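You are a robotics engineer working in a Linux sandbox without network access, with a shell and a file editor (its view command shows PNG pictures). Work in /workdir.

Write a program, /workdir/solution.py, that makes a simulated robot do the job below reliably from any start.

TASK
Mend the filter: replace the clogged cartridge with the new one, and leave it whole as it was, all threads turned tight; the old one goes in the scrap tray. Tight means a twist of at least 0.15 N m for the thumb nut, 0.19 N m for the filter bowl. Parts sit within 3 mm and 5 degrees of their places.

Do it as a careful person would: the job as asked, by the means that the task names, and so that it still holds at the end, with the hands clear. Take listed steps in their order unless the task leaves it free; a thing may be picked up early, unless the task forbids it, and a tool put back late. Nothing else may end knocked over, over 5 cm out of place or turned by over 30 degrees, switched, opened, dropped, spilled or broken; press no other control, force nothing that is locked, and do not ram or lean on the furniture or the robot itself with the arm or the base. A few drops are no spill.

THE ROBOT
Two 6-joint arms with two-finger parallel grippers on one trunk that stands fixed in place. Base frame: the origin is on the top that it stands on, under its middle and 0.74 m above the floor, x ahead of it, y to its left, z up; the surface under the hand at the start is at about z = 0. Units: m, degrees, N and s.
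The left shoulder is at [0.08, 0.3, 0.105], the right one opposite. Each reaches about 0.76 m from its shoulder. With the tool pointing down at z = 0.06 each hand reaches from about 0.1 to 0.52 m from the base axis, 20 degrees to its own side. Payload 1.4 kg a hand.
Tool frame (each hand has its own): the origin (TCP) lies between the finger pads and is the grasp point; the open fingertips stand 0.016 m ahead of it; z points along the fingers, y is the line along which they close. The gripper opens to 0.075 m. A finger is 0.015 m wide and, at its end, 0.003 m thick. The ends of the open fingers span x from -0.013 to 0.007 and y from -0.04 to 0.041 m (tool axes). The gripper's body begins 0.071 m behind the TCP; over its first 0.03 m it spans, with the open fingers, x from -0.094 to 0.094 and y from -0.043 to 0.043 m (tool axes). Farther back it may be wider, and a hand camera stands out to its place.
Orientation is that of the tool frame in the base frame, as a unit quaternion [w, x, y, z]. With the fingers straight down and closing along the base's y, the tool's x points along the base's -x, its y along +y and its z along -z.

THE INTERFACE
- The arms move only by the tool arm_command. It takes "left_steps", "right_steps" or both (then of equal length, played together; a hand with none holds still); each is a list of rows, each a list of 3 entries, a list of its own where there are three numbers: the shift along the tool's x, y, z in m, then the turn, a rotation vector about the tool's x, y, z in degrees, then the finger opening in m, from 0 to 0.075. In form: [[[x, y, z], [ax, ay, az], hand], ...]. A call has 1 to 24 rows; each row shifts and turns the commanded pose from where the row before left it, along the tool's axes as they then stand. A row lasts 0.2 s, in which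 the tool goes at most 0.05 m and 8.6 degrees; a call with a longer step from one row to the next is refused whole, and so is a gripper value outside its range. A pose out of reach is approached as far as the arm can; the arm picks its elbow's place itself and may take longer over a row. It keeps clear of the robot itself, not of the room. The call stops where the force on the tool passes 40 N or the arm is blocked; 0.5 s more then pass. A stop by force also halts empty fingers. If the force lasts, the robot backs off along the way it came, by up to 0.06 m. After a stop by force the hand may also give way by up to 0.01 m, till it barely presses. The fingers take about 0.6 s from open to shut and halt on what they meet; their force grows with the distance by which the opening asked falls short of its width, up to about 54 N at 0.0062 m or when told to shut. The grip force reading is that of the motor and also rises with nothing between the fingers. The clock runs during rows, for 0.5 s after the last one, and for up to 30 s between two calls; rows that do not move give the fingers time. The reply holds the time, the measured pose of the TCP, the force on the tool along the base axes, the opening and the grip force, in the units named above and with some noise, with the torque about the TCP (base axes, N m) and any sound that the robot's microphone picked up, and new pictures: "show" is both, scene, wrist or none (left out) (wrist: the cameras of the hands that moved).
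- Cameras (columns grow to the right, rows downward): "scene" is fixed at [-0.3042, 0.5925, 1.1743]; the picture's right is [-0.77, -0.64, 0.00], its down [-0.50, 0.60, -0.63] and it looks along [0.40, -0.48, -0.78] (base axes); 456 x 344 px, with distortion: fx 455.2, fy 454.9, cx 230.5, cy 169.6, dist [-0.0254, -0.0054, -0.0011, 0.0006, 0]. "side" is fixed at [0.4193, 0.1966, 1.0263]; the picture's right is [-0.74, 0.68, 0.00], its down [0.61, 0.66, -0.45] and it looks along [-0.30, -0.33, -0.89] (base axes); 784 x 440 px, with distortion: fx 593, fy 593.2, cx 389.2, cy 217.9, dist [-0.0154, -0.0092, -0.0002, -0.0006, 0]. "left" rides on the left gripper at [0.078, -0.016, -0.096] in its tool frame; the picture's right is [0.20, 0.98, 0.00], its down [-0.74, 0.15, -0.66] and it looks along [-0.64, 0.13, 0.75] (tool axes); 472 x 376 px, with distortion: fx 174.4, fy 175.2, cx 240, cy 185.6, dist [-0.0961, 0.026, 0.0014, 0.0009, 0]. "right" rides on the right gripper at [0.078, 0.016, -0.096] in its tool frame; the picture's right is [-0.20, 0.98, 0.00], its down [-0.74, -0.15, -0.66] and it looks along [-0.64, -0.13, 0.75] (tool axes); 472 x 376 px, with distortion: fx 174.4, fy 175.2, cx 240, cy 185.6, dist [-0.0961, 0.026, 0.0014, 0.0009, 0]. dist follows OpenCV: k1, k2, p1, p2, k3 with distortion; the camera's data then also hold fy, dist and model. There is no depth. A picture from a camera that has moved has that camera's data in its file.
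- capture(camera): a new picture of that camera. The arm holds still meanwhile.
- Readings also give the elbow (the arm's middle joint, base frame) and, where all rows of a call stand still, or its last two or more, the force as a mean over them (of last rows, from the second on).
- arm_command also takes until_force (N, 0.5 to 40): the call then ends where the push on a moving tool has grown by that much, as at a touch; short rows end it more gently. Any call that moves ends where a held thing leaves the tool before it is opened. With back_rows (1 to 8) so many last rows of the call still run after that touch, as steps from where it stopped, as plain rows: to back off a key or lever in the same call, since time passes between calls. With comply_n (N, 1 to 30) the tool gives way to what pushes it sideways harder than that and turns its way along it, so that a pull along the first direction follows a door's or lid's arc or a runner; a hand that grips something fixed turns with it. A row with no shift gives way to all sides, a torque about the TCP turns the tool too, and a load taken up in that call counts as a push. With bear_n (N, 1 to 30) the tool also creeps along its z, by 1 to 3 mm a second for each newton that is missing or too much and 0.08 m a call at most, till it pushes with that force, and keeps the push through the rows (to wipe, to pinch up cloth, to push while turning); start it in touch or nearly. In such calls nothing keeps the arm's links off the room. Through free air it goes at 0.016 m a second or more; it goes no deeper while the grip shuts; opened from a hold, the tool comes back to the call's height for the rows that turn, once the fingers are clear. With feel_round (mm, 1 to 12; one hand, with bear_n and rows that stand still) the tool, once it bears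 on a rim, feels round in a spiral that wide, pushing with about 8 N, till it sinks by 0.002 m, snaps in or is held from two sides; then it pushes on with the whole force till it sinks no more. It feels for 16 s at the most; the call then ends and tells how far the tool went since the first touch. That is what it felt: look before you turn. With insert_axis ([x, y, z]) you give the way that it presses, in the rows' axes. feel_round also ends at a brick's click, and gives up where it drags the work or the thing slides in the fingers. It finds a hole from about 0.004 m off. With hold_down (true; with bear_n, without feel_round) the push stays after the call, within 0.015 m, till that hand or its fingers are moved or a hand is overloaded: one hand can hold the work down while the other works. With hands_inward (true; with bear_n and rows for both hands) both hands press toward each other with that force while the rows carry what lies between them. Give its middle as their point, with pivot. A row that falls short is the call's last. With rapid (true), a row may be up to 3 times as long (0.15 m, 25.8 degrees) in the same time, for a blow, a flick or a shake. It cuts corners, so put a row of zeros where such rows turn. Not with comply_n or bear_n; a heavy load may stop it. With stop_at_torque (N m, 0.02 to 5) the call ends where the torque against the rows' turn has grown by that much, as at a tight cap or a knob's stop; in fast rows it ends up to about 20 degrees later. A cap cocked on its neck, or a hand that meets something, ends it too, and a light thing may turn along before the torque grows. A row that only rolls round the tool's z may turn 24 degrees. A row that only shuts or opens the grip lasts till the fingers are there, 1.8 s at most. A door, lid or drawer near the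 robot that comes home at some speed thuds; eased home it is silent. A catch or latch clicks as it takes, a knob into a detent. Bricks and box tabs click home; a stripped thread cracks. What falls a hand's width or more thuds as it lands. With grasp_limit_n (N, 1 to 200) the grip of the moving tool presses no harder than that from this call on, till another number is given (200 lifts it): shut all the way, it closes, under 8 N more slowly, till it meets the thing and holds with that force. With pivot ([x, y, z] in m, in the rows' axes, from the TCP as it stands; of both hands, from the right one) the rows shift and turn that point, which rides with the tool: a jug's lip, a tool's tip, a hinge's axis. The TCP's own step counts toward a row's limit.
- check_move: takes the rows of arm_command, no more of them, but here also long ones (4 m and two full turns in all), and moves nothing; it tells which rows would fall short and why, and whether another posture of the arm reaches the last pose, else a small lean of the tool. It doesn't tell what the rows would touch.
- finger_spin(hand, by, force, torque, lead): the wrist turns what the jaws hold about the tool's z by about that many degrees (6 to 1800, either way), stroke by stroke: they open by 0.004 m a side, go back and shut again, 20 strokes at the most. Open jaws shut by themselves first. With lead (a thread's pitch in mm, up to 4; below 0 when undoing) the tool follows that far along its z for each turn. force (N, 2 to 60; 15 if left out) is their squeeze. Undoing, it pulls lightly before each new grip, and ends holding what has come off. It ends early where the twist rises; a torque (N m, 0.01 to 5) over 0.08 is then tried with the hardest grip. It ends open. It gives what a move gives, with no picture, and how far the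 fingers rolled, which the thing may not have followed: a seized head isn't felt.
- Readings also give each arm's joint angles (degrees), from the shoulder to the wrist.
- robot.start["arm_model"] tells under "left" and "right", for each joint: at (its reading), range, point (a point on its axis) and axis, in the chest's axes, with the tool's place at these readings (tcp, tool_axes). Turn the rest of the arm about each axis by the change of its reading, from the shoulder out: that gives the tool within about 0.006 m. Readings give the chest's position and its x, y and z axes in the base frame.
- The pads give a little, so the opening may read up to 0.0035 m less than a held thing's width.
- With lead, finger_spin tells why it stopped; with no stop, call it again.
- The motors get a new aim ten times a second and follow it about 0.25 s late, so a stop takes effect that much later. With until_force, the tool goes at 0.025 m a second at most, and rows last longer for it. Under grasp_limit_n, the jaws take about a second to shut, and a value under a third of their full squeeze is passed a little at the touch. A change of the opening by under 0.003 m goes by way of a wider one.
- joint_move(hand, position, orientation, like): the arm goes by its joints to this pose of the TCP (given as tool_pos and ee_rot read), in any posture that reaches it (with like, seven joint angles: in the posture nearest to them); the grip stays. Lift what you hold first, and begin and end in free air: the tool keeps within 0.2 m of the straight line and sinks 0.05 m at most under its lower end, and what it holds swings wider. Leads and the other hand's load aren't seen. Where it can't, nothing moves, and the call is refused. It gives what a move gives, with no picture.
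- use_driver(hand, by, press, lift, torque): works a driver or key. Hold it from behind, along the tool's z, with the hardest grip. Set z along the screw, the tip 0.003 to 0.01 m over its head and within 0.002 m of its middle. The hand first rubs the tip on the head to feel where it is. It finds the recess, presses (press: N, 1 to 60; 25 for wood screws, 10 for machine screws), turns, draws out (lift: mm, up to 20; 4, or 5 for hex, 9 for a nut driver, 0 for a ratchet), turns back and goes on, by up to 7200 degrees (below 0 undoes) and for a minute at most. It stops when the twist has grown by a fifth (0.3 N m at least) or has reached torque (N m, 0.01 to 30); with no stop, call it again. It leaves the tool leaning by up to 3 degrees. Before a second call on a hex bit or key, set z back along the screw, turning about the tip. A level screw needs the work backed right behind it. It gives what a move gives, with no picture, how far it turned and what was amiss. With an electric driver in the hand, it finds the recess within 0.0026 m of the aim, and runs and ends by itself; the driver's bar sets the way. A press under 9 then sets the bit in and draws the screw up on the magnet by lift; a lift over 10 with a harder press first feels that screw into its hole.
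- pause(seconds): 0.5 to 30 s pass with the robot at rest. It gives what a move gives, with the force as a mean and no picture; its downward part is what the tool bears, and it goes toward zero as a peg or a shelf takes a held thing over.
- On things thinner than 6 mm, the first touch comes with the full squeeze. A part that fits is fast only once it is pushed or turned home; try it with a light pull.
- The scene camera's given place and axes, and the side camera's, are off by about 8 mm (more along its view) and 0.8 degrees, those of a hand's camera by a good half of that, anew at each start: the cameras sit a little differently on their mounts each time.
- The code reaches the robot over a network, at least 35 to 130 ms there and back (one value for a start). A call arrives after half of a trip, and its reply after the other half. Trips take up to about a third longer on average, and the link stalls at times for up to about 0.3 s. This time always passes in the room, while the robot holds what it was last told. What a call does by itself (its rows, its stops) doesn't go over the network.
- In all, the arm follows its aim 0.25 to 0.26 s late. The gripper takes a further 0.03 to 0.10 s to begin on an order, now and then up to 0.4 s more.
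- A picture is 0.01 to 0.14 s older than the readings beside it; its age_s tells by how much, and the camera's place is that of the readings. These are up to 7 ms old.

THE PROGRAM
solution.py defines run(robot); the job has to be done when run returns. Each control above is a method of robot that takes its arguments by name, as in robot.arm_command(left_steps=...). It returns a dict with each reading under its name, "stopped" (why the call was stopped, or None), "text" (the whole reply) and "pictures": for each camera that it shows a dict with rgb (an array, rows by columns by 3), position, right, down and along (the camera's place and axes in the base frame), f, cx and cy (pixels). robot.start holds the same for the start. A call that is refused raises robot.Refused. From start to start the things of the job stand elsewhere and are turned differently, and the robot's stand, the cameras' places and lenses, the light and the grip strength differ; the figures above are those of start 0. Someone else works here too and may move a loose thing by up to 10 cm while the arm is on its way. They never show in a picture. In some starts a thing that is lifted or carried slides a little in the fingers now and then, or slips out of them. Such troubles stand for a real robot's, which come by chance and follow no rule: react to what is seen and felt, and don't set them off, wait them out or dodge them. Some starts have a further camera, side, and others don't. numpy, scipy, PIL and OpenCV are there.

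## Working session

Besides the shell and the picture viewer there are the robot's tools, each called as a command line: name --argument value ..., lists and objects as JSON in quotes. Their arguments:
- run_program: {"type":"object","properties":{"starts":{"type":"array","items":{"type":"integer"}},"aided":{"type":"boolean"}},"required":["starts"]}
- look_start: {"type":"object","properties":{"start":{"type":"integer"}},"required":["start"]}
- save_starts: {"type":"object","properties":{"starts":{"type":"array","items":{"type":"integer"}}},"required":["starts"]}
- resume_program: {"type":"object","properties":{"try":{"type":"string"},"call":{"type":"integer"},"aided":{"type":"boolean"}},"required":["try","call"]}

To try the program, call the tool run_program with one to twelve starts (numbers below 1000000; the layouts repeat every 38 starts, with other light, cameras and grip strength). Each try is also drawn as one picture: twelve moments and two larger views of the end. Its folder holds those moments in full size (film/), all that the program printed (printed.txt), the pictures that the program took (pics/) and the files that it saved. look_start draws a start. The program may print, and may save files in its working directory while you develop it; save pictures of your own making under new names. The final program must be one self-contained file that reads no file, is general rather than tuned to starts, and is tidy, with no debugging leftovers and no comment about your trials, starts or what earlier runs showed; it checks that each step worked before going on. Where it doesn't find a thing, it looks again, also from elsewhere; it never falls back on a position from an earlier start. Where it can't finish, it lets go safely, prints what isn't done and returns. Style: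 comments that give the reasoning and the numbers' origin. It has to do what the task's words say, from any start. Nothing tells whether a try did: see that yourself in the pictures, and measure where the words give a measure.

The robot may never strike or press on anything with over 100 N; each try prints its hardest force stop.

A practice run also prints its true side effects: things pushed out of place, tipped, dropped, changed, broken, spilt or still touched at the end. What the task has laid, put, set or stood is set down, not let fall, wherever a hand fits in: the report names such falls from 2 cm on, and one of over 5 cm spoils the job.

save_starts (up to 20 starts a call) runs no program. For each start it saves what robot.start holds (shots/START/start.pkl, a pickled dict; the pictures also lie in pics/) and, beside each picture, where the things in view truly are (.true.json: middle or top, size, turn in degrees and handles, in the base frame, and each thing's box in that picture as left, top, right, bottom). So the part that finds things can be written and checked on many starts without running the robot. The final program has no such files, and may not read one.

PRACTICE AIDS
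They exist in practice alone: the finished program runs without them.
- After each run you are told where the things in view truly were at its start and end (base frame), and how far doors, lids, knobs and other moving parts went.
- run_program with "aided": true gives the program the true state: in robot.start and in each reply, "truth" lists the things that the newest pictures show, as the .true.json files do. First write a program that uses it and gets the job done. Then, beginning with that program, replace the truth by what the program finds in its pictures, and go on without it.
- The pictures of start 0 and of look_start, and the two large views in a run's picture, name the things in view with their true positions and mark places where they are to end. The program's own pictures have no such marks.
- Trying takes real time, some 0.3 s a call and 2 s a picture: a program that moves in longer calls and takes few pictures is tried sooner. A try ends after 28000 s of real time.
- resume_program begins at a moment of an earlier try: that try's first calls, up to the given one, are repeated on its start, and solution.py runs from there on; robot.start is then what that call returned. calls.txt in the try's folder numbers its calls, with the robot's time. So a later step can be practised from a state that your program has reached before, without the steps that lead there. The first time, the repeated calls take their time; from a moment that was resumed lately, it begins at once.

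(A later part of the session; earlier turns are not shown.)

```bash
cd /workdir && ls && wc -l src/*.py rec.py && cat src/a_geometry.py && cat src/c_arm.py
```

```text
G.pkl
__pycache__
a.txt
b.txt
ba0.py
build.sh
col.py
col2.py
dev.py
dims.pkl
dims.py
ea.py
ea2.py
ea3.py
ea4.py
efit.pkl
efit.py
efit2.py
fba.pkl
fba.py
fing.py
kin.py
mot.py
pics
rec.py
runs
shots
sol.py
solution.py
src
start0
t1.py
util.py
view
vis.py
vis0.py
  138 src/a_geometry.py
  234 src/b_vision.py
  294 src/c_arm.py
  378 src/d_job.py
   46 rec.py
 1090 total
from collections import namedtuple

import cv2
import numpy as np
from numpy.linalg import inv, norm
from scipy.spatial.transform import Rotation


class Unfinished(Exception):
    """The job cannot go on."""


class Mishap(Exception):
    """A step went wrong in a way that a fresh look and another go can mend."""


def rotation(vector):
    return Rotation.from_rotvec(vector).as_matrix()


def turn_of(matrix):
    return Rotation.from_matrix(matrix).as_rotvec()


def about_y(degrees):
    return rotation([0, np.radians(degrees), 0])


def about_z(degrees):
    return rotation([0, 0, np.radians(degrees)])


def pose(turn=np.eye(3), place=(0, 0, 0)):
    T = np.eye(4)
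    T[:3, :3], T[:3, 3] = turn, place
    return T


def shift(x, y, z):
    return pose(place=(x, y, z))


def twist(six):
    return pose(rotation(six[3:]), six[:3])


def untwist(T):
    return np.r_[T[:3, 3], turn_of(T[:3, :3])]


def apply(T, points):
    return points @ T[:3, :3].T + T[:3, 3]


def bearing(vector):
    return np.degrees(np.arctan2(vector[1], vector[0]))


def spread(*sigmas):
    return np.diag(np.square(np.hstack(sigmas)))


def ring(radius, z, count=40):
    angles = np.arange(count) * 2 * np.pi / count
    return np.c_[radius * np.cos(angles), radius * np.sin(angles), np.full(count, z)]


def cylinder(radius, bottom, top, count=40):
    return np.r_[ring(radius, bottom, count), ring(radius, top, count)]


def box(xs, ys, zs):
    return np.array([[x, y, z] for x in xs for y in ys for z in zs])


DOWN = np.diag([-1.0, 1.0, -1.0])
WIDE = 0.075
TIP = 0.016
EMPTY = pose(DOWN, (0, 0, TIP))
PLATE = (0.085, 0.0548)
NECK_TOP, SHOULDER, STUD_TOP = 0.052, 0.095, 0.106
TRAY_FLOOR, TRAY_RIM = 0.004, 0.035
SAFE = 0.14


def filter_model():
    arc = np.radians(np.linspace(0, 90, 4))
    corner = 0.0054 * np.array([[np.cos(a) * np.cos(b), np.cos(a) * np.sin(b), np.sin(a)] for a in arc for b in arc])
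    block = np.concatenate([(corner + [0.0324, 0.0287, 0.012]) * signs for signs in box((-1, 1), (-1, 1), (-1, 1))])
    model = [(cylinder(0.0275, 0.042, 0.126), None), (block + [0, 0, 0.0246], "warm")]
    for sign in (-1, 1):
        for radius, near, far, count in ((0.009, 0.0378, 0.0483, 6), (0.00624, 0.0483, 0.068, 20)):
            model.append((cylinder(radius, sign * near, sign * far, count)[:, [2, 0, 1]] + [0, 0, 0.0253], "warm"))
    for screw in box((-0.0781, 0.0781), (-0.048, 0.048), [0]):
        model.append((cylinder(0.0039, 0.00725, 0.0089, 16) + screw, "warm"))
    return model + [(box((-PLATE[0], PLATE[0]), (-PLATE[1], PLATE[1]), (0, 0.00725)), "blue")]


FILTER = filter_model()

FINGER = np.array([[-58.8, 2.9, -43], [-5.55, -0.5, 16], [6.9, 3.06, 16], [7.15, 7.4, -9.7], [7.3, 23.2, -48]]) / 1000


def gripper_solids(opening):
    tip = box((-0.006, 0.0075), (0, 0.003), [0.019])
    middle = box((-0.029, 0.0075), (0, 0.0076), [-0.0097])
    root = box((-0.063, 0.0075), (0, 0.028), (-0.048, -0.068))
    fingers = [(piece + [0, opening / 2, 0]) * [1, sign, 1]
               for sign in (-1, 1) for piece in (np.r_[tip, middle], np.r_[middle, root])]
    return fingers + [box((-0.06, 0.009), (-0.068, 0.068), (-0.064, -0.09)),
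                      box((-0.08, 0.02), (-0.06, 0.06), (-0.08, -0.13))]


def gripper_hull(opening):
    outer = opening / 2
    return np.r_[box([0], (-outer - 0.003, outer + 0.003), [TIP]),
                 box((-0.03, 0.007), (-outer - 0.008, outer + 0.008), [-0.01]),
                 box((-0.06, 0.007), (-outer - 0.025, outer + 0.025), [-0.048]),
                 box(np.linspace(-0.094, 0.094, 7), (-0.043, 0, 0.043), [-0.071]),
                 box((-0.094, 0.11), (-0.043, 0, 0.043), [-0.11])]


class Part:
    def __init__(self, name, radius, height, width, hold, squeeze, colour, channel, seat, band=None, pitch=None,
                 entry=None, twist_wanted=None):
        self.name, self.radius, self.height, self.width = name, radius, height, width
        self.hold, self.squeeze, self.colour, self.seat = hold, squeeze, colour, seat
        self.band = band or height
        self.pitch, self.entry, self.twist_wanted = pitch, entry, twist_wanted
        self.model = [(cylinder(radius, 0, self.band), channel)]
        self.solid = cylinder(radius, 0, height, 20)
        self.pose = None
        self.turns = 0

    def grip(self, lean=0):
        return pose(about_y(-lean) @ DOWN, (0, 0, self.hold))


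class Chain:
    MOVING = [0, 1, 3, 4, 5, 6]

    def __init__(self, start, side):
        model, chest = start["arm_model"][side], np.array(start["chest position"])
        self.home_angles, self.limits, axes = (np.array(model[key])[self.MOVING] for key in ("at", "range", "axis"))
        self.axes = axes / norm(axes, axis=1, keepdims=True)
        self.points = np.array(model["point"])[self.MOVING] + chest
        self.home = pose(Rotation.from_matrix(np.array(model["tool_axes"]).T).as_matrix(), model["tcp"] + chest)
        self.base = self.points[0, :2]

    def forward(self, angles):
        T, axes, points = np.eye(4), [], []
        turns = rotation(self.axes * np.radians(angles - self.home_angles)[:, None])
        for turn, axis, point in zip(turns, self.axes, self.points):
            axes.append(T[:3, :3] @ axis)
            points.append(apply(T, point))
            T = T @ pose(turn, point - turn @ point)
        T = T @ self.home
        return T, np.c_[np.cross(axes, T[:3, 3] - points), axes].T

    def inverse(self, T, angles=None):
        if angles is None:
            azimuth, _, _, _, spin = self.split(T)
            angles = np.array([azimuth * np.sign(self.axes[0, 2]), 0, 100, 80, 90, spin * np.sign(self.axes[5, 2])])
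        scale = np.array([1, 1, 1, 0.2, 0.2, 0.2])
        for _ in range(25):
            now, jacobian = self.forward(angles)
            miss = scale * np.r_[T[:3, 3] - now[:3, 3], turn_of(T[:3, :3] @ now[:3, :3].T)]
            if norm(miss) < 3e-4:
                return angles, np.min([angles - self.limits[:, 0], self.limits[:, 1] - angles])
            jacobian *= scale[:, None]
            step = np.degrees(jacobian.T @ np.linalg.solve(jacobian @ jacobian.T + 1e-5 * np.eye(6), miss))
            angles = angles + step * min(1, 25 / abs(step).max())
        return angles, -np.inf

    def split(self, T):
        out = T[:2, 3] - self.base
        turn = about_z(-bearing(out)) @ T[:3, :3] @ DOWN
        hinge = np.cross([0, 0, 1], turn[:, 2])
        tilt = hinge * np.arccos(np.clip(turn[2, 2], -1, 1)) / max(norm(hinge), 1e-9)
        return bearing(out), norm(out), T[2, 3], tilt, np.degrees(turn_of(rotation(-tilt) @ turn)[2])

    def join(self, azimuth, radius, z, tilt, spin):
        place = about_z(azimuth) @ [radius, 0, z] + [*self.base, 0]
        return pose(about_z(azimuth) @ rotation(tilt) @ about_z(spin) @ DOWN, place)


class Belief:
    OFFSETS = np.radians([0.35, 0.3, 0.55, 2.8, 1.2, 2.2])
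    LOCAL = np.r_[[0.0012] * 3, np.radians([0.35] * 3)]

    def __init__(self):
        self.state = np.zeros(27)
        self.cov = spread(0.04, 0.04, 0.15, *[self.OFFSETS, self.LOCAL] * 2)

    def filter_pose(self, state=None):
        x, y, yaw = (self.state if state is None else state)[:3]
        return pose(rotation([0, 0, yaw]), (x, y, 0))

    def axis(self, z):
        return np.r_[self.state[:2], z]


class Hand:
    GIVE = np.array([0, 0.13, 0, 0.88, 1.3, 0])
    WEIGHT = np.array([0, 0, -10.0])

    def __init__(self, robot, side, belief):
        self.robot, self.side, self.belief = robot, side, belief
        self.sign = 1 if side == "left" else -1
        first = 3 if side == "left" else 15
        self.offsets, self.local = slice(first, first + 6), slice(first + 6, first + 12)
        self.chain = Chain(robot.start, side)
        self.home_slope = self.chain.forward(self.chain.home_angles)[1][:3]
        foot = self.chain.points[0]
        self.stand = pose(about_y(-0.97), foot - about_y(-0.97) @ foot)
        self.take(robot.start)
        self.aim, self.fixed_at, self.fixes = self.reading, self.angles, 0
        self.camera = self.mat = self.held = None
        self.opening, self.squeeze, self.grip = WIDE, None, EMPTY

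    def take(self, reply):
        w, x, y, z = reply[self.side + "_ee_rot"]
        self.reading = pose(Rotation.from_quat([x, y, z, w]).as_matrix(), reply[self.side + "_tool_pos"])
        self.angles = np.array(reply[self.side + "_joint angles"])[Chain.MOVING]
        self.gap = reply[self.side + "_opening"]
        self.torque = np.dot(reply[self.side + "_ft_torque"], -self.reading[:3, 2])
        self.reply = reply

    def nearness(self, angles):
        return np.exp(-0.5 * (norm(angles - self.fixed_at) / 25) ** 2)

    def error(self, angles, state):
        T, jacobian = self.chain.forward(angles)
        load = jacobian.T @ np.r_[self.WEIGHT, np.cross(-0.1 * T[:3, 2], self.WEIGHT)]
        bent = self.chain.forward(angles + np.degrees(state[self.offsets]) + self.GIVE * load)[0]
        bent[:3, 3] -= self.home_slope @ state[self.offsets]
        return inv(T) @ self.stand @ bent @ shift(0.0017, 0, 0) @ twist(state[self.local] * self.nearness(angles))

    def tool(self, state=None):
        return self.reading @ self.error(self.angles, self.belief.state if state is None else state)

    def point(self):
        return (self.tool() @ inv(self.grip))[:3, 3]

    def plan(self, T):
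        aim, angles = T, None
        for _ in range(2):
            angles, _ = self.chain.inverse(aim, angles)
            aim = T @ inv(self.error(angles, self.belief.state))
        return aim, self.chain.inverse(aim, angles)[1]

    def reaches(self, T, margin=1.5):
        return self.plan(T)[1] > margin

    def at(self, point, grip, spin=0, lean=0):
        return pose(about_z(bearing(point[:2] - self.chain.base)) @ about_y(-lean) @ about_z(spin), point) @ grip

    def least_lean(self, point, grip, spin=0):
        for lean in range(0, 60, 2):
            if self.reaches(self.at(point, grip, spin, lean)):
                return lean
        raise Unfinished(f"the {self.side} arm cannot reach {np.round(point, 2)}")

    def over(self, point, spin=0):
        return self.at(point, self.grip, spin, self.least_lean(point, self.grip, spin))

    def send(self, rows, **options):
        if self.squeeze:
            options["grasp_limit_n"] = self.squeeze
        rows = [[[float(v) for v in row[:3]], [float(v) for v in np.degrees(row[3:])], self.opening] for row in rows]
        for first in range(0, len(rows), 24):
            self.take(self.robot.arm_command(**{self.side + "_steps": rows[first:first + 24]}, **options))
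            stopped = self.reply["stopped"]
            if stopped:
                self.aim = self.reading
                break
        if self.held and (self.gap < self.held.width - 0.005 or "left the tool" in (stopped or "")):
            raise Mishap(f"the {self.held.name} left the fingers")
        if stopped and "stop_at_torque" not in options:
            raise Mishap(stopped)
        return stopped

    def follow(self, aims, **options):
        rows = [untwist(inv(a) @ b) for a, b in zip([self.aim] + aims, aims)]
        self.aim = aims[-1]
        return self.send(rows, **options)

    def feasible(self, aim):
        azimuth = bearing(aim[:2, 3] - self.chain.base)
        for lean in range(0, 30):
            leaning = pose(about_z(azimuth) @ about_y(-lean) @ about_z(-azimuth) @ aim[:3, :3], aim[:3, 3])
            if self.chain.inverse(leaning)[1] > 0.5:
                return leaning
        return aim

    def go(self, T, step=0.025):
        goal = self.plan(T)[0]
        first, last = self.chain.split(self.aim), self.chain.split(goal)
        whole = untwist(inv(self.aim) @ goal)
        count = int(max(norm(whole[:3]) / step, np.degrees(norm(whole[3:])) / 8)) + 1
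        while True:
            aims = [self.feasible(self.chain.join(*[a + (b - a) * k / count for a, b in zip(first, last)]))
                    for k in range(1, count + 1)]
            rows = np.array([untwist(inv(a) @ b) for a, b in zip([self.aim] + aims, aims)])
            excess = max(norm(rows[:, :3], axis=1).max() / 0.045, np.degrees(norm(rows[:, 3:], axis=1).max()) / 8.5)
            if excess < 1:
                return self.follow(aims)
            if count > 100:
                raise Unfinished(f"the {self.side} arm has no smooth way")
            count = int(count * excess) + 1

    def settle(self, tolerance=0.001, tries=6):
        for _ in range(tries):
            miss = untwist(inv(self.reading) @ self.aim)
            if norm(miss[:3]) < tolerance and np.degrees(norm(miss[3:])) < 1.5:
                break
            self.send([np.clip(miss * np.r_[1, 1, 1, 0.4, 0.4, 0.4], -0.02, 0.02)])

    def roll(self, point, spin, by, rate, lean=0, rise=0.0, **options):
        count = int(np.ceil(abs(by) / rate))
        aims = []
        for k in range(1, count + 1):
            wanted = self.at(point + [0, 0, rise * k / count], self.grip, spin + by * k / count, lean)
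            aims.append(pose(self.aim[:3, :3] @ about_z(-by * k / count), self.plan(wanted)[0][:3, 3]))
        return self.follow(aims, **options)

    def spin(self):
        return self.chain.split(self.tool())[4]

    def open(self, opening=WIDE):
        self.held, self.opening = None, opening
        self.send([np.zeros(6)] * 2)

    def shut(self, part, squeeze):
        self.opening, self.squeeze = 0.0, squeeze
        self.send([np.zeros(6)] * 2)
        if abs(self.gap - part.width) > 0.004:
            raise Mishap(f"the fingers missed the {part.name}")
        self.held = part

    def station(self, azimuth, radius=0.17, z=0.22, lean=15, spin=0):
        return self.chain.join(self.sign * azimuth, radius, z, np.radians([0, -lean, 0]), spin)

    def rise(self):
        here = (self.tool() @ inv(self.grip))[:3, 3]
        spin = np.clip(self.spin(), -100, 100)
        if here[2] < SAFE - 0.01:
            self.go(self.over(np.r_[here[:2], SAFE], spin), 0.015)
        return here, spin

    def travel(self, place, spin=0):
        here, old_spin = self.rise()
        base = self.chain.base
        if abs(bearing(here[:2] - base) - bearing(place[:2] - base)) > 15:
            for end, end_spin in ((here, old_spin / 2), (place, spin / 2)):
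                out = end[:2] - base
                self.go(self.over(np.r_[base + out * 0.2 / norm(out), SAFE], end_spin))
        self.go(self.over(np.r_[place[:2], SAFE], spin))

    def retire(self, azimuth=15):
        self.open()
        self.grip = EMPTY
        here, _ = self.rise()
        self.go(self.station(self.sign * bearing(here[:2] - self.chain.base), 0.2, 0.2))
        self.go(self.station(azimuth))

    def snap(self):
        self.send([np.zeros(6)], show="wrist")
        view = View(self.reply["pictures"][self.side], self.mat)
        self.mat = view.mat
        if self.camera is None:
            mount = inv(self.reading) @ view.pose
            fit = view.fit(view.finger_tracer(self.gap), lambda x: inv(mount @ twist(x)),
                           spread(0.0025, 0.0025, 0.005, [0.006] * 3), (10, 8, 5, 3, 2, 2))
            self.camera = mount @ twist(fit.x)
        view.hide(inv(self.camera), gripper_solids(self.gap))
        view.pose = self.tool() @ self.camera
        return view

    def fix(self, view, tries=6):
        belief = self.belief
        state, cov = belief.state.copy(), belief.cov.copy()
        near, old_at = self.nearness(self.angles), self.fixed_at
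        state[self.local] *= near
        cov[self.local] *= near
        cov[:, self.local] *= near
        cov[self.local, self.local] += (1.2 - near ** 2) * spread(Belief.LOCAL)
        self.fixed_at = self.angles
        expected = inv(belief.filter_pose(state)) @ self.tool(state)

        def deviation(state):
            return untwist(inv(expected) @ inv(belief.filter_pose(state)) @ self.tool(state))

        slope = np.array([deviation(state + 1e-5 * unit) for unit in np.eye(len(state))]).T / 1e-5
        prior = slope @ cov @ slope.T
        random, fits = np.random.default_rng(self.fixes), []
        for attempt in range(tries):
            start = random.multivariate_normal(np.zeros(6), prior) * (attempt > 0) * 0.8
            fits.append(view.fit(view.tracer(FILTER), lambda x: inv(expected @ twist(x) @ self.camera), prior,
                                 (8, 5, 3, 2, 2) if attempt or not self.fixes else (4, 3, 2, 2), start))
            if fits[-1].quality > 0.7 or fits[-1].count < 60:
                break
        fit = max(fits, key=lambda fit: fit.quality)
        if fit.quality < 0.58 or fit.count < 60 or fit.x @ inv(prior) @ fit.x > 40:
            self.fixed_at = old_at
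            return False
        gain = cov @ slope.T @ inv(prior)
        for _ in range(3):
            state += gain @ (fit.x - deviation(state))
        belief.state, belief.cov = state, cov - gain @ (prior - inv(inv(prior) + fit.information)) @ gain.T
        self.fixes += 1
        view.pose = self.tool() @ self.camera
        return True

    def feel_held(self, view):
        part, tool = self.held, self.tool()
        held = inv(self.grip)
        down = tool[:3, :3].T @ [0, 0, -1]
        fits = []
        for slid in (0, 0.004, 0.008, 0.013, 0.019):
            def place(x):
                return shift(*down * [slid, 0, slid]) @ twist(x) @ held

            fit = view.fit(view.tracer(part.model), lambda x: inv(self.camera) @ place(x),
                           spread(0.002, 0.0005, 0.002, 0.008, 0.03, 1e-4), (5, 3, 2, 2))
            fits.append((fit.quality - 10 * slid, place(fit.x)))
        quality, held = max(fits, key=lambda fit: fit[0])
        if quality > 0.4:
            self.grip = inv(held)
        return quality > 0.4
```

```bash
cd /workdir && cat src/d_job.py && cat rec.py
```

```text
class Job:
    STROKE = 100

    def __init__(self, robot):
        self.robot, self.belief, self.table = robot, Belief(), Table()
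        self.hands = [Hand(robot, side, self.belief) for side in ("left", "right")]
        self.bowl = Part("bowl", 0.0275, 0.084, 0.052, 0.055, 25, "grey", "dark", 0.042, band=0.012,
                         pitch=0.002, entry=0.048, twist_wanted=0.19)
        self.nut = Part("thumb nut", 0.0133, 0.014, 0.0259, 0.020, 25, "red", "red", 0.096,
                        pitch=0.001, entry=0.102, twist_wanted=0.15)
        self.old, self.new = (Part(name, 0.0149, 0.044, 0.0285, 0.040, 15, "grey", "dark", NECK_TOP)
                              for name in ("clogged cartridge", "new cartridge"))
        self.parts = [self.bowl, self.nut, self.old, self.new]
        self.tray = self.active = self.fitter = None
        self.done = []

    def use(self, hand):
        if self.active not in (None, hand):
            self.active.retire()
        self.active = hand
        return hand

    def look(self, hand):
        view = hand.snap()
        hidden = view.hidden.copy()
        if hand.held:
            view.hide(inv(hand.grip @ hand.camera), [hand.held.solid])
        view.fixed = hand.fix(view)
        if hand.held:
            view.hidden, hidden = hidden, view.hidden
            view.felt = hand.feel_held(view)
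            view.hidden = hidden
        self.table.note(view)
        return view

    def fixed_views(self):
        return [View(self.robot.capture(camera=name)["pictures"][name])
                for name in ("scene", "side") if name in self.robot.start["pictures"]]

    def survey(self):
        for hand in self.hands:
            hand.retire(-40)
        for azimuth in (-40, -15, -65):
            views = {}
            for hand in self.hands:
                hand.go(hand.station(azimuth))
                views[hand] = hand.snap()
            guesses = sorted(((view.spot_plate(), hand) for hand, view in views.items()), key=lambda g: -g[0][0])
            for (_, *guess), hand in guesses:
                self.belief.state[:3] = guess
                if hand.fix(views[hand], 30):
                    break
            if any(hand.fixes for hand in self.hands):
                break
        else:
            raise Unfinished("the filter was not found")
        for hand, view in views.items():
            if not hand.fixes:
                hand.fix(view, 30)
        for hand, view in views.items():
            view.pose = hand.tool() @ hand.camera
        views = list(views.values())
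        for hand in self.hands:
            hand.go(hand.station(15))
            views.append(self.look(hand))
        views += self.fixed_views()
        for view in views:
            self.table.note(view)
        self.tray = max((self.table.tray_in(view) for view in views), key=lambda found: found[0])[1]
        self.search(self.new, views)
        work = self.belief.axis(self.nut.entry)
        self.fitter = max(self.hands, key=lambda hand: hand.plan(hand.at(work, self.nut.grip()))[1])

    def sight(self, view, part, middle, span):
        found = []
        for place in view.spot_part(part, middle, span):
            T, fit = view.fit_part(part, pose(place=place), spread(0.005, 0.005, 0.0003, [1e-4] * 3))
            others = [other.pose[:3, 3] for other in self.parts if other is not part and other.pose is not None]
            if fit.quality > 0.5 and norm(T[:2, 3] - self.belief.axis(0)[:2]) > 0.06 and all(
                    norm(T[:2, 3] - other[:2]) > 0.03 for other in others):
                found.append((fit.quality - norm(T[:2, 3] - middle[:2]), T))
        return max(found, key=lambda f: f[0]) if found else None

    def search(self, part, views=()):
        def best(views):
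            found = [self.sight(view, part, np.array([0.2, 0]), 0.6) for view in views]
            return max((f for f in found if f), key=lambda f: f[0], default=(0, None))[1]

        part.pose = best(views)
        for azimuth in (-40, 0, -80, 45):
            for hand in sorted(self.hands, key=lambda hand: hand is not self.active):
                if part.pose is None:
                    self.use(hand).retire(azimuth)
                    part.pose = best([self.look(hand)])
        if part.pose is None:
            raise Unfinished(f"the {part.name} was not found")

    def pillars(self, but=None):
        axis = self.belief.axis(0)
        pillars = [(axis, 0.0275, 0.126), (axis, 0.055, 0.042), (axis, 0.07, 0.034), (np.zeros(3), 0.03, 1)]
        pillars += [(hand.chain.base, 0.04, 0.2) for hand in self.hands]
        return pillars + [(part.pose[:3, 3], part.radius, part.height if part is not but else -1)
                          for part in self.parts if part.pose is not None]

    def best_spin(self, hand, part, place, grip, room, spins=(0, 30, -30, 60, -60, 90, -90)):
        hull = gripper_hull(min(WIDE, part.width + 0.03))
        options = []
        for spin in spins:
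            T = hand.at(place, grip, spin)
            options.append((max(0.025 - room(apply(T, hull)), 0) * 1000 + abs(spin) / 30, spin, T))
        for cost, spin, T in sorted(options, key=lambda option: option[0]):
            if hand.reaches(T):
                return cost, spin
        return np.inf, 0

    def choose_grip(self, part, place):
        room = self.table.gauge(self.pillars(part))
        options = []
        for hand in [self.fitter] if part.pitch else self.hands:
            for lean in [0] if part.pitch else (10, 20, 30, 40):
                grip = part.grip(lean)
                if part.pitch or hand.reaches(hand.at(self.belief.axis(STUD_TOP + 0.01), grip)):
                    cost, spin = self.best_spin(hand, part, place, grip, room)
                    options.append((cost + lean / 3 + 2 * (hand is not self.active), hand, grip, spin))
        cost, *choice = min(options, key=lambda option: option[0], default=[np.inf])
        if cost == np.inf:
            raise Unfinished(f"no arm can take the {part.name} where it has to go")
        return choice

    def pick(self, part):
        for _ in range(6):
            if part.pose is None:
                self.search(part)
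            place = part.pose[:3, 3]
            hand, grip, spin = self.choose_grip(part, place)
            self.use(hand).open()
            hand.grip = shift(0, 0, TIP - part.hold) @ grip
            hand.travel(place, spin)
            found = self.sight(self.look(hand), part, place, 0.15)
            part.pose = found and found[1]
            if not found or norm(part.pose[:3, 3] - place) > 0.025:
                continue
            hand.grip = grip
            hand.go(hand.over(part.pose[:3, 3] + [0, 0, part.height - part.hold + TIP + 0.012], spin))
            hand.open(min(WIDE, part.width + 0.03))
            found = self.sight(self.look(hand), part, place, 0.04)
            if not found or norm(found[1][:3, 3] - part.pose[:3, 3]) > 0.01:
                continue
            part.pose = found[1]
            hand.go(hand.at(part.pose[:3, 3] + [0, 0, 0.003], grip, spin), 0.012)
            hand.settle(0.0015)
            found = self.sight(self.look(hand), part, part.pose[:3, 3], 0.01)
            part.pose = found[1] if found else part.pose
            hand.go(hand.at(part.pose[:3, 3], grip, spin))
            hand.settle()
            standing = hand.at(part.pose[:3, 3], np.eye(4), spin)
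            hand.shut(part, part.squeeze)
            held = inv(hand.tool()) @ standing
            hand.grip = inv(pose(held[:3, :3], held[:3, 3] * [1, 0, 1]))
            part.pose = None
            hand.go(hand.over(standing[:3, 3] + [0, 0, 0.03], spin), 0.008)
            self.look(hand)
            return hand
        raise Unfinished(f"the {part.name} could not be picked up")

    def parking(self, hand, part):
        table, axis = self.table, self.belief.axis(0)
        cells = table.cells[..., :2]
        room = table.depth(table.bare) - part.radius
        for other in self.parts:
            if other.pose is not None:
                room = np.minimum(room, norm(cells - other.pose[:2, 3], axis=-1) - 0.06)
        reach, apart = norm(cells - hand.chain.base, axis=-1), norm(cells - axis[:2], axis=-1)
        score = np.minimum(room, 0.07) - 0.1 * apart - 0.05 * abs(reach - 0.24)
        score[(room < 0.025) | (reach < 0.17) | (reach > 0.36) | (apart < 0.15) | (cells[..., 0] < 0.05)] = -np.inf
        if score.max() == -np.inf:
            raise Unfinished(f"there is no room to put down the {part.name}")
        return table.cells[np.unravel_index(score.argmax(), score.shape)]

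    def press(self, hand, place, spin, depth=0.007):
        lean = hand.least_lean(place, hand.grip, spin)
        hand.go(hand.at(place - [0, 0, depth], hand.grip, spin, lean), 0.004)
        return hand.point()[2] - place[2]

    def ease(self, hand):
        hand.follow([shift(0, 0, max(hand.reading[2, 3] - hand.aim[2, 3] - 0.001, 0)) @ hand.aim])

    def set_down(self, hand, place, spin):
        part = hand.held
        hand.go(hand.over(place + [0, 0, 0.015], spin), 0.015)
        self.look(hand)
        hand.go(hand.over(place + [0, 0, 0.006], spin), 0.008)
        hand.settle(0.0015)
        for depth in (0.007, 0.013, 0.019):
            if self.press(hand, place, spin, depth) > 0.005 - depth:
                break
        self.ease(hand)
        hand.open(min(WIDE, part.width + 0.03))
        part.pose = pose(place=place)
        hand.go(hand.over(place + [0, 0, part.height - part.hold + TIP + 0.015], spin), 0.012)
        hand.grip = shift(0, 0, TIP - part.hold) @ hand.grip

    def park(self, hand):
        part = hand.held
        for _ in range(5):
            place = self.parking(hand, part)
            spin = self.best_spin(hand, part, place, hand.grip, self.table.gauge(self.pillars()))[1]
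            hand.travel(place, spin)
            view = self.look(hand)
            patch = self.table.within(place, part.radius + 0.02)
            mat, seen = view.sample(view.colour["mat"], self.table.cells[patch])
            if (seen & ~mat).sum() < 6:
                return self.set_down(hand, place, spin)
            self.table.bare[patch] &= mat | ~seen
        raise Unfinished(f"there is no room to put down the {part.name}")

    def hover(self, hand, z, spin):
        for _ in range(4):
            hand.go(hand.over(self.belief.axis(z), spin), 0.015)
            hand.settle()
            view = self.look(hand)
            if view.fixed and norm(hand.point()[:2] - self.belief.axis(z)[:2]) < (0.001 if hand.held else 0.002):
                break
        return view

    def approach(self, hand, part, grip, spin):
        self.use(hand).open()
        hand.grip = shift(0, 0, TIP - part.hold) @ grip
        hand.travel(self.belief.axis(0), spin)
        for _ in range(2):
            view = self.look(hand)
        hand.grip = grip
        return self.hover(hand, max(part.seat + part.height, STUD_TOP) + 0.01 + TIP - part.hold, spin)

    def draw_off(self, hand, spin):
        z = hand.point()[2]
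        while z < STUD_TOP + 0.015:
            z += 0.02
            hand.go(hand.over(self.belief.axis(z), spin), 0.007)

    def regrip(self, hand, part, z, spin, lean, squeeze):
        hand.go(hand.at(self.belief.axis(z), hand.grip, spin, lean), 0.012)
        hand.settle(0.0015, 4)
        hand.shut(part, squeeze)

    def unscrew(self, part):
        hand, stroke = self.fitter, self.STROKE
        self.approach(hand, part, part.grip(), -stroke)
        lean = hand.least_lean(self.belief.axis(part.entry), hand.grip)
        for _ in range(30):
            z = min(part.seat + part.turns * part.pitch, part.entry)
            self.regrip(hand, part, z, -stroke, lean, 35)
            before = hand.point()[2]
            hand.roll(self.belief.axis(z), -stroke, 2 * stroke, 20, lean, 0.001)
            part.turns += 2 * stroke / 360
            if self.comes_off(hand, before):
                return self.draw_off(hand, stroke)
            hand.open(part.width + 0.018)
            hand.roll(self.belief.axis(z), stroke, -2 * stroke, 23, lean)
        raise Unfinished(f"the {part.name} does not come off")

    def comes_off(self, hand, z):
        rest = hand.aim
        hand.follow([shift(0, 0, 0.004 * k) @ rest for k in (1, 2, 3)])
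        if hand.point()[2] > z + 0.007:
            return True
        hand.follow([rest])
        return False

    def remove(self, part):
        self.unscrew(part)
        self.park(self.fitter)

    def scrap(self):
        part = self.old
        hand, grip, _ = self.choose_grip(part, self.tray)
        self.approach(hand, part, grip, 0)
        hand.open(part.width + 0.03)
        self.regrip(hand, part, part.seat, 0, 0, part.squeeze)
        self.draw_off(hand, 0)
        for _ in range(5):
            hand.travel(self.tray - np.r_[0.0, 0, 0])
            depth, place = self.table.tray_in(self.look(hand))
            moved = norm(place - self.tray)
            if depth > 0.025:
                self.tray = place
                if moved < 0.04:
                    hand.travel(place)
                    return self.set_down(hand, place, 0)
        raise Unfinished("the scrap tray was not found")

    def wiggle(self, hand, radius):
        middle = hand.aim
        turns = np.linspace(0, 2, 21)[1:]
        hand.follow([shift(*(radius * t / 2 * np.array([np.cos(2 * np.pi * t), np.sin(2 * np.pi * t), 0]))) @ middle
                     for t in turns] + [middle])

    def insert(self):
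        part = self.new
        hand = self.pick(part)
        hand.travel(self.belief.axis(0))
        for _ in range(5):
            self.hover(hand, STUD_TOP + 0.008, 0)
            for ledge in (STUD_TOP, SHOULDER):
                for radius in (0.004, 0.006, None):
                    stuck = self.press(hand, self.belief.axis(ledge), 0, 0.010) > -0.0035
                    if not stuck or not radius:
                        break
                    self.wiggle(hand, radius)
                if stuck:
                    break
            if not stuck and self.press(hand, self.belief.axis(part.seat), 0) < 0.004:
                self.ease(hand)
                hand.open(part.width + 0.03)
                self.hover(hand, STUD_TOP + 0.01 + TIP - part.hold, 0)
                hand.grip = shift(0, 0, TIP - part.hold) @ hand.grip
                return
        raise Unfinished("the new cartridge does not go onto the stud")

    def screw_on(self, part):
        stroke = self.STROKE
        hand = self.pick(part)
        hand.travel(self.belief.axis(0), stroke)
        lean = hand.least_lean(self.belief.axis(part.entry), part.grip())
        if part is self.bowl:
            self.hover(hand, STUD_TOP + 0.012, stroke)
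            for z in (0.1, 0.08):
                hand.go(hand.over(self.belief.axis(z), stroke), 0.01)
        self.hover(hand, part.entry + 0.011, stroke)
        self.press(hand, self.belief.axis(part.entry), stroke)
        self.look(hand)
        hand.roll(self.belief.axis(part.entry - 0.007), stroke, -2 * stroke, 12, lean)
        self.look(hand)
        turns = 2 * stroke / 360
        self.ease(hand)
        for count in range(30):
            z = max(part.entry - (turns - 0.5) * part.pitch, part.seat)
            hand.open(part.width + 0.018)
            spin = hand.spin()
            hand.grip = part.grip()
            hand.roll(self.belief.axis(z), spin, stroke - spin, 23, lean)
            self.regrip(hand, part, z, stroke, lean, 25)
            depth = 0.006 if count < 2 else 0.0
            stopped = hand.roll(self.belief.axis(z - depth), stroke, -2 * stroke, 15, lean, stop_at_torque=0.15)
            turns += (stroke - hand.spin()) / 360
            if stopped:
                break
            self.ease(hand)
        for count in range(3):
            hand.open(part.width + 0.018)
            spin = hand.spin()
            hand.roll(self.belief.axis(part.seat), spin, stroke - spin, 23, lean)
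            self.look(hand)
            self.regrip(hand, part, part.seat, stroke, lean, 45)
            for k in range(40):
                hand.roll(self.belief.axis(part.seat), stroke - 3 * k, -3, 3, lean)
                if abs(hand.torque) > part.twist_wanted + 0.27:
                    break
            self.look(hand)
            hand.roll(self.belief.axis(part.seat), stroke - 3 * k - 3, 3, 3, lean)
            if count: break
        hand.open(part.width + 0.018)
        self.hover(hand, part.seat + part.height + 0.01 + TIP - part.hold, hand.spin())
        hand.grip = EMPTY

    def work(self):
        self.survey()
        self.remove(self.bowl)
        self.remove(self.nut)
        self.scrap()
        self.insert()
        self.screw_on(self.nut)
        self.screw_on(self.bowl)
        self.active.retire()


def run(robot):
    Job(robot).work()
"""dev wrapper: logs every call of sol.py with truth"""
import sys,pickle,time,traceback,os,numpy as np,cv2
cv2.setNumThreads(1)
np.set_printoptions(suppress=True,precision=1,linewidth=250)
def wrap(sol,robot,main=None):
    out=open('trace.txt','w');calls=[];looks=[]
    def say(*a): print(*a,file=out,flush=True)
    def stack(): return '>'.join(f.name for f in traceback.extract_stack() if f.filename==sol.__file__ and f.name not in('run','work','send','follow','<lambda>'))
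    job=sol.Job(robot);sol.say=say;truth={}
    send0=sol.Hand.send
    def send(h,rows,**o):
        try: return send0(h,rows,**o)
        finally:
            r=h.reply;e=sol.untwist(sol.inv(h.aim)@h.reading);p=h.point()-job.belief.axis(0)
            say(f"{r['clock']:.1f} {h.side[0]} {stack()} n{len(rows)} p",p*1000,'sp%.0f'%h.spin(),'lag',(h.reading-h.aim)[:3,3]*1000,np.degrees(e[3:]),'q4 %.0f'%h.angles[3],'F',np.array(r[h.side+'_contact_force']),'tz %.2f'%h.torque,'op %.1f'%(h.gap*1000),r[h.side+'_grip_force'],r['stopped'] or '',[l for l in r['text'].split('\n') if not l.startswith(('left','right','chest','clock','truth','stopped'))] or '')
            for t in r.get('truth') or []: truth[t['name']]=t
    sol.Hand.send=send
    fit0=sol.View.fit;fits=[]
    def fit(v,*a,**k):
        f=fit0(v,*a,**k);fits.append((stack().split('>')[-1],f));return f
    sol.View.fit=fit
    F0=[t for t in robot.start.get('truth') or [] if t['name']=='filter bowl']
    F0=np.r_[F0[0]['centre'][:2],0] if F0 else None
    look0=sol.Job.look
    def look(j,h):
        fits.clear();g0=h.grip;v=look0(j,h);k=len(looks)
        cv2.imwrite(f'look{k:03d}.png',v.lens['rgb'][...,::-1])
        T=h.reply.get('truth') or []
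        looks.append(dict(stack=stack(),side=h.side,clock=h.reply['clock'],lens={a:b for a,b in v.lens.items() if a!='rgb'},pose=v.pose,tool=h.tool(),camera=h.camera,mat=h.mat,gap=h.gap,held=h.held and h.held.name,grip=h.grip,grip0=g0,state=j.belief.state.copy(),truth=T,F0=F0,fixed=v.fixed,point=h.point(),reading=h.reading))
        say('   LOOK',k,'fixed' if v.fixed else 'NOFIX',' '.join('%s:%.2f/%d'%(n[:4],f.quality,f.count) for n,f in fits),'p',(h.point()-j.belief.axis(0))*1000,'held' if h.held else '',np.r_[sol.inv(h.grip)[:3,3]*1000,np.degrees(np.arcsin(sol.inv(h.grip)[0,2]))] if h.held else '')
        if F0 is not None:
            say('      truth',' '.join('%s %s y%.0f t%.1f'%(t['name'].split()[-1] if t['name']!='clogged cartridge' else 'old',np.array(np.array(t['centre'])-F0-[0,0,{'thumb nut':.007,'filter bowl':.042}.get(t['name'],.022)])*1000,t['yaw'],t.get('tilt',0)) for t in T if t['name'] in('thumb nut','filter bowl','cartridge','clogged cartridge')))
        return v
    sol.Job.look=look
    sight0=sol.Job.sight
    def sight(j,view,part,*a):
        fits.clear();f=sight0(j,view,part,*a)
        say('   SIGHT',part.name,f and (f[1][:3,3]-j.belief.axis(0))*1000,['%.2f'%x.quality for n,x in fits]);return f
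    sol.Job.sight=sight
    t0=time.process_time()
    try: (main or sol.Job.work)(job)
    except Exception as e:
        say(traceback.format_exc());print('EXC',repr(e)[:200],'>'.join(f.name for f in traceback.extract_tb(e.__traceback__))[-150:])
    say('state',job.belief.state[:2]*1000,np.degrees(job.belief.state[2:9]),np.degrees(job.belief.state[15:21]))
    print('cpu %.0f clock %.0f looks %d'%(time.process_time()-t0,max(h.reply['clock'] for h in job.hands),len(looks)))
    pickle.dump((looks,np.packbits(job.table.bare),np.packbits(job.table.low)),open('looks.pkl','wb'))
```

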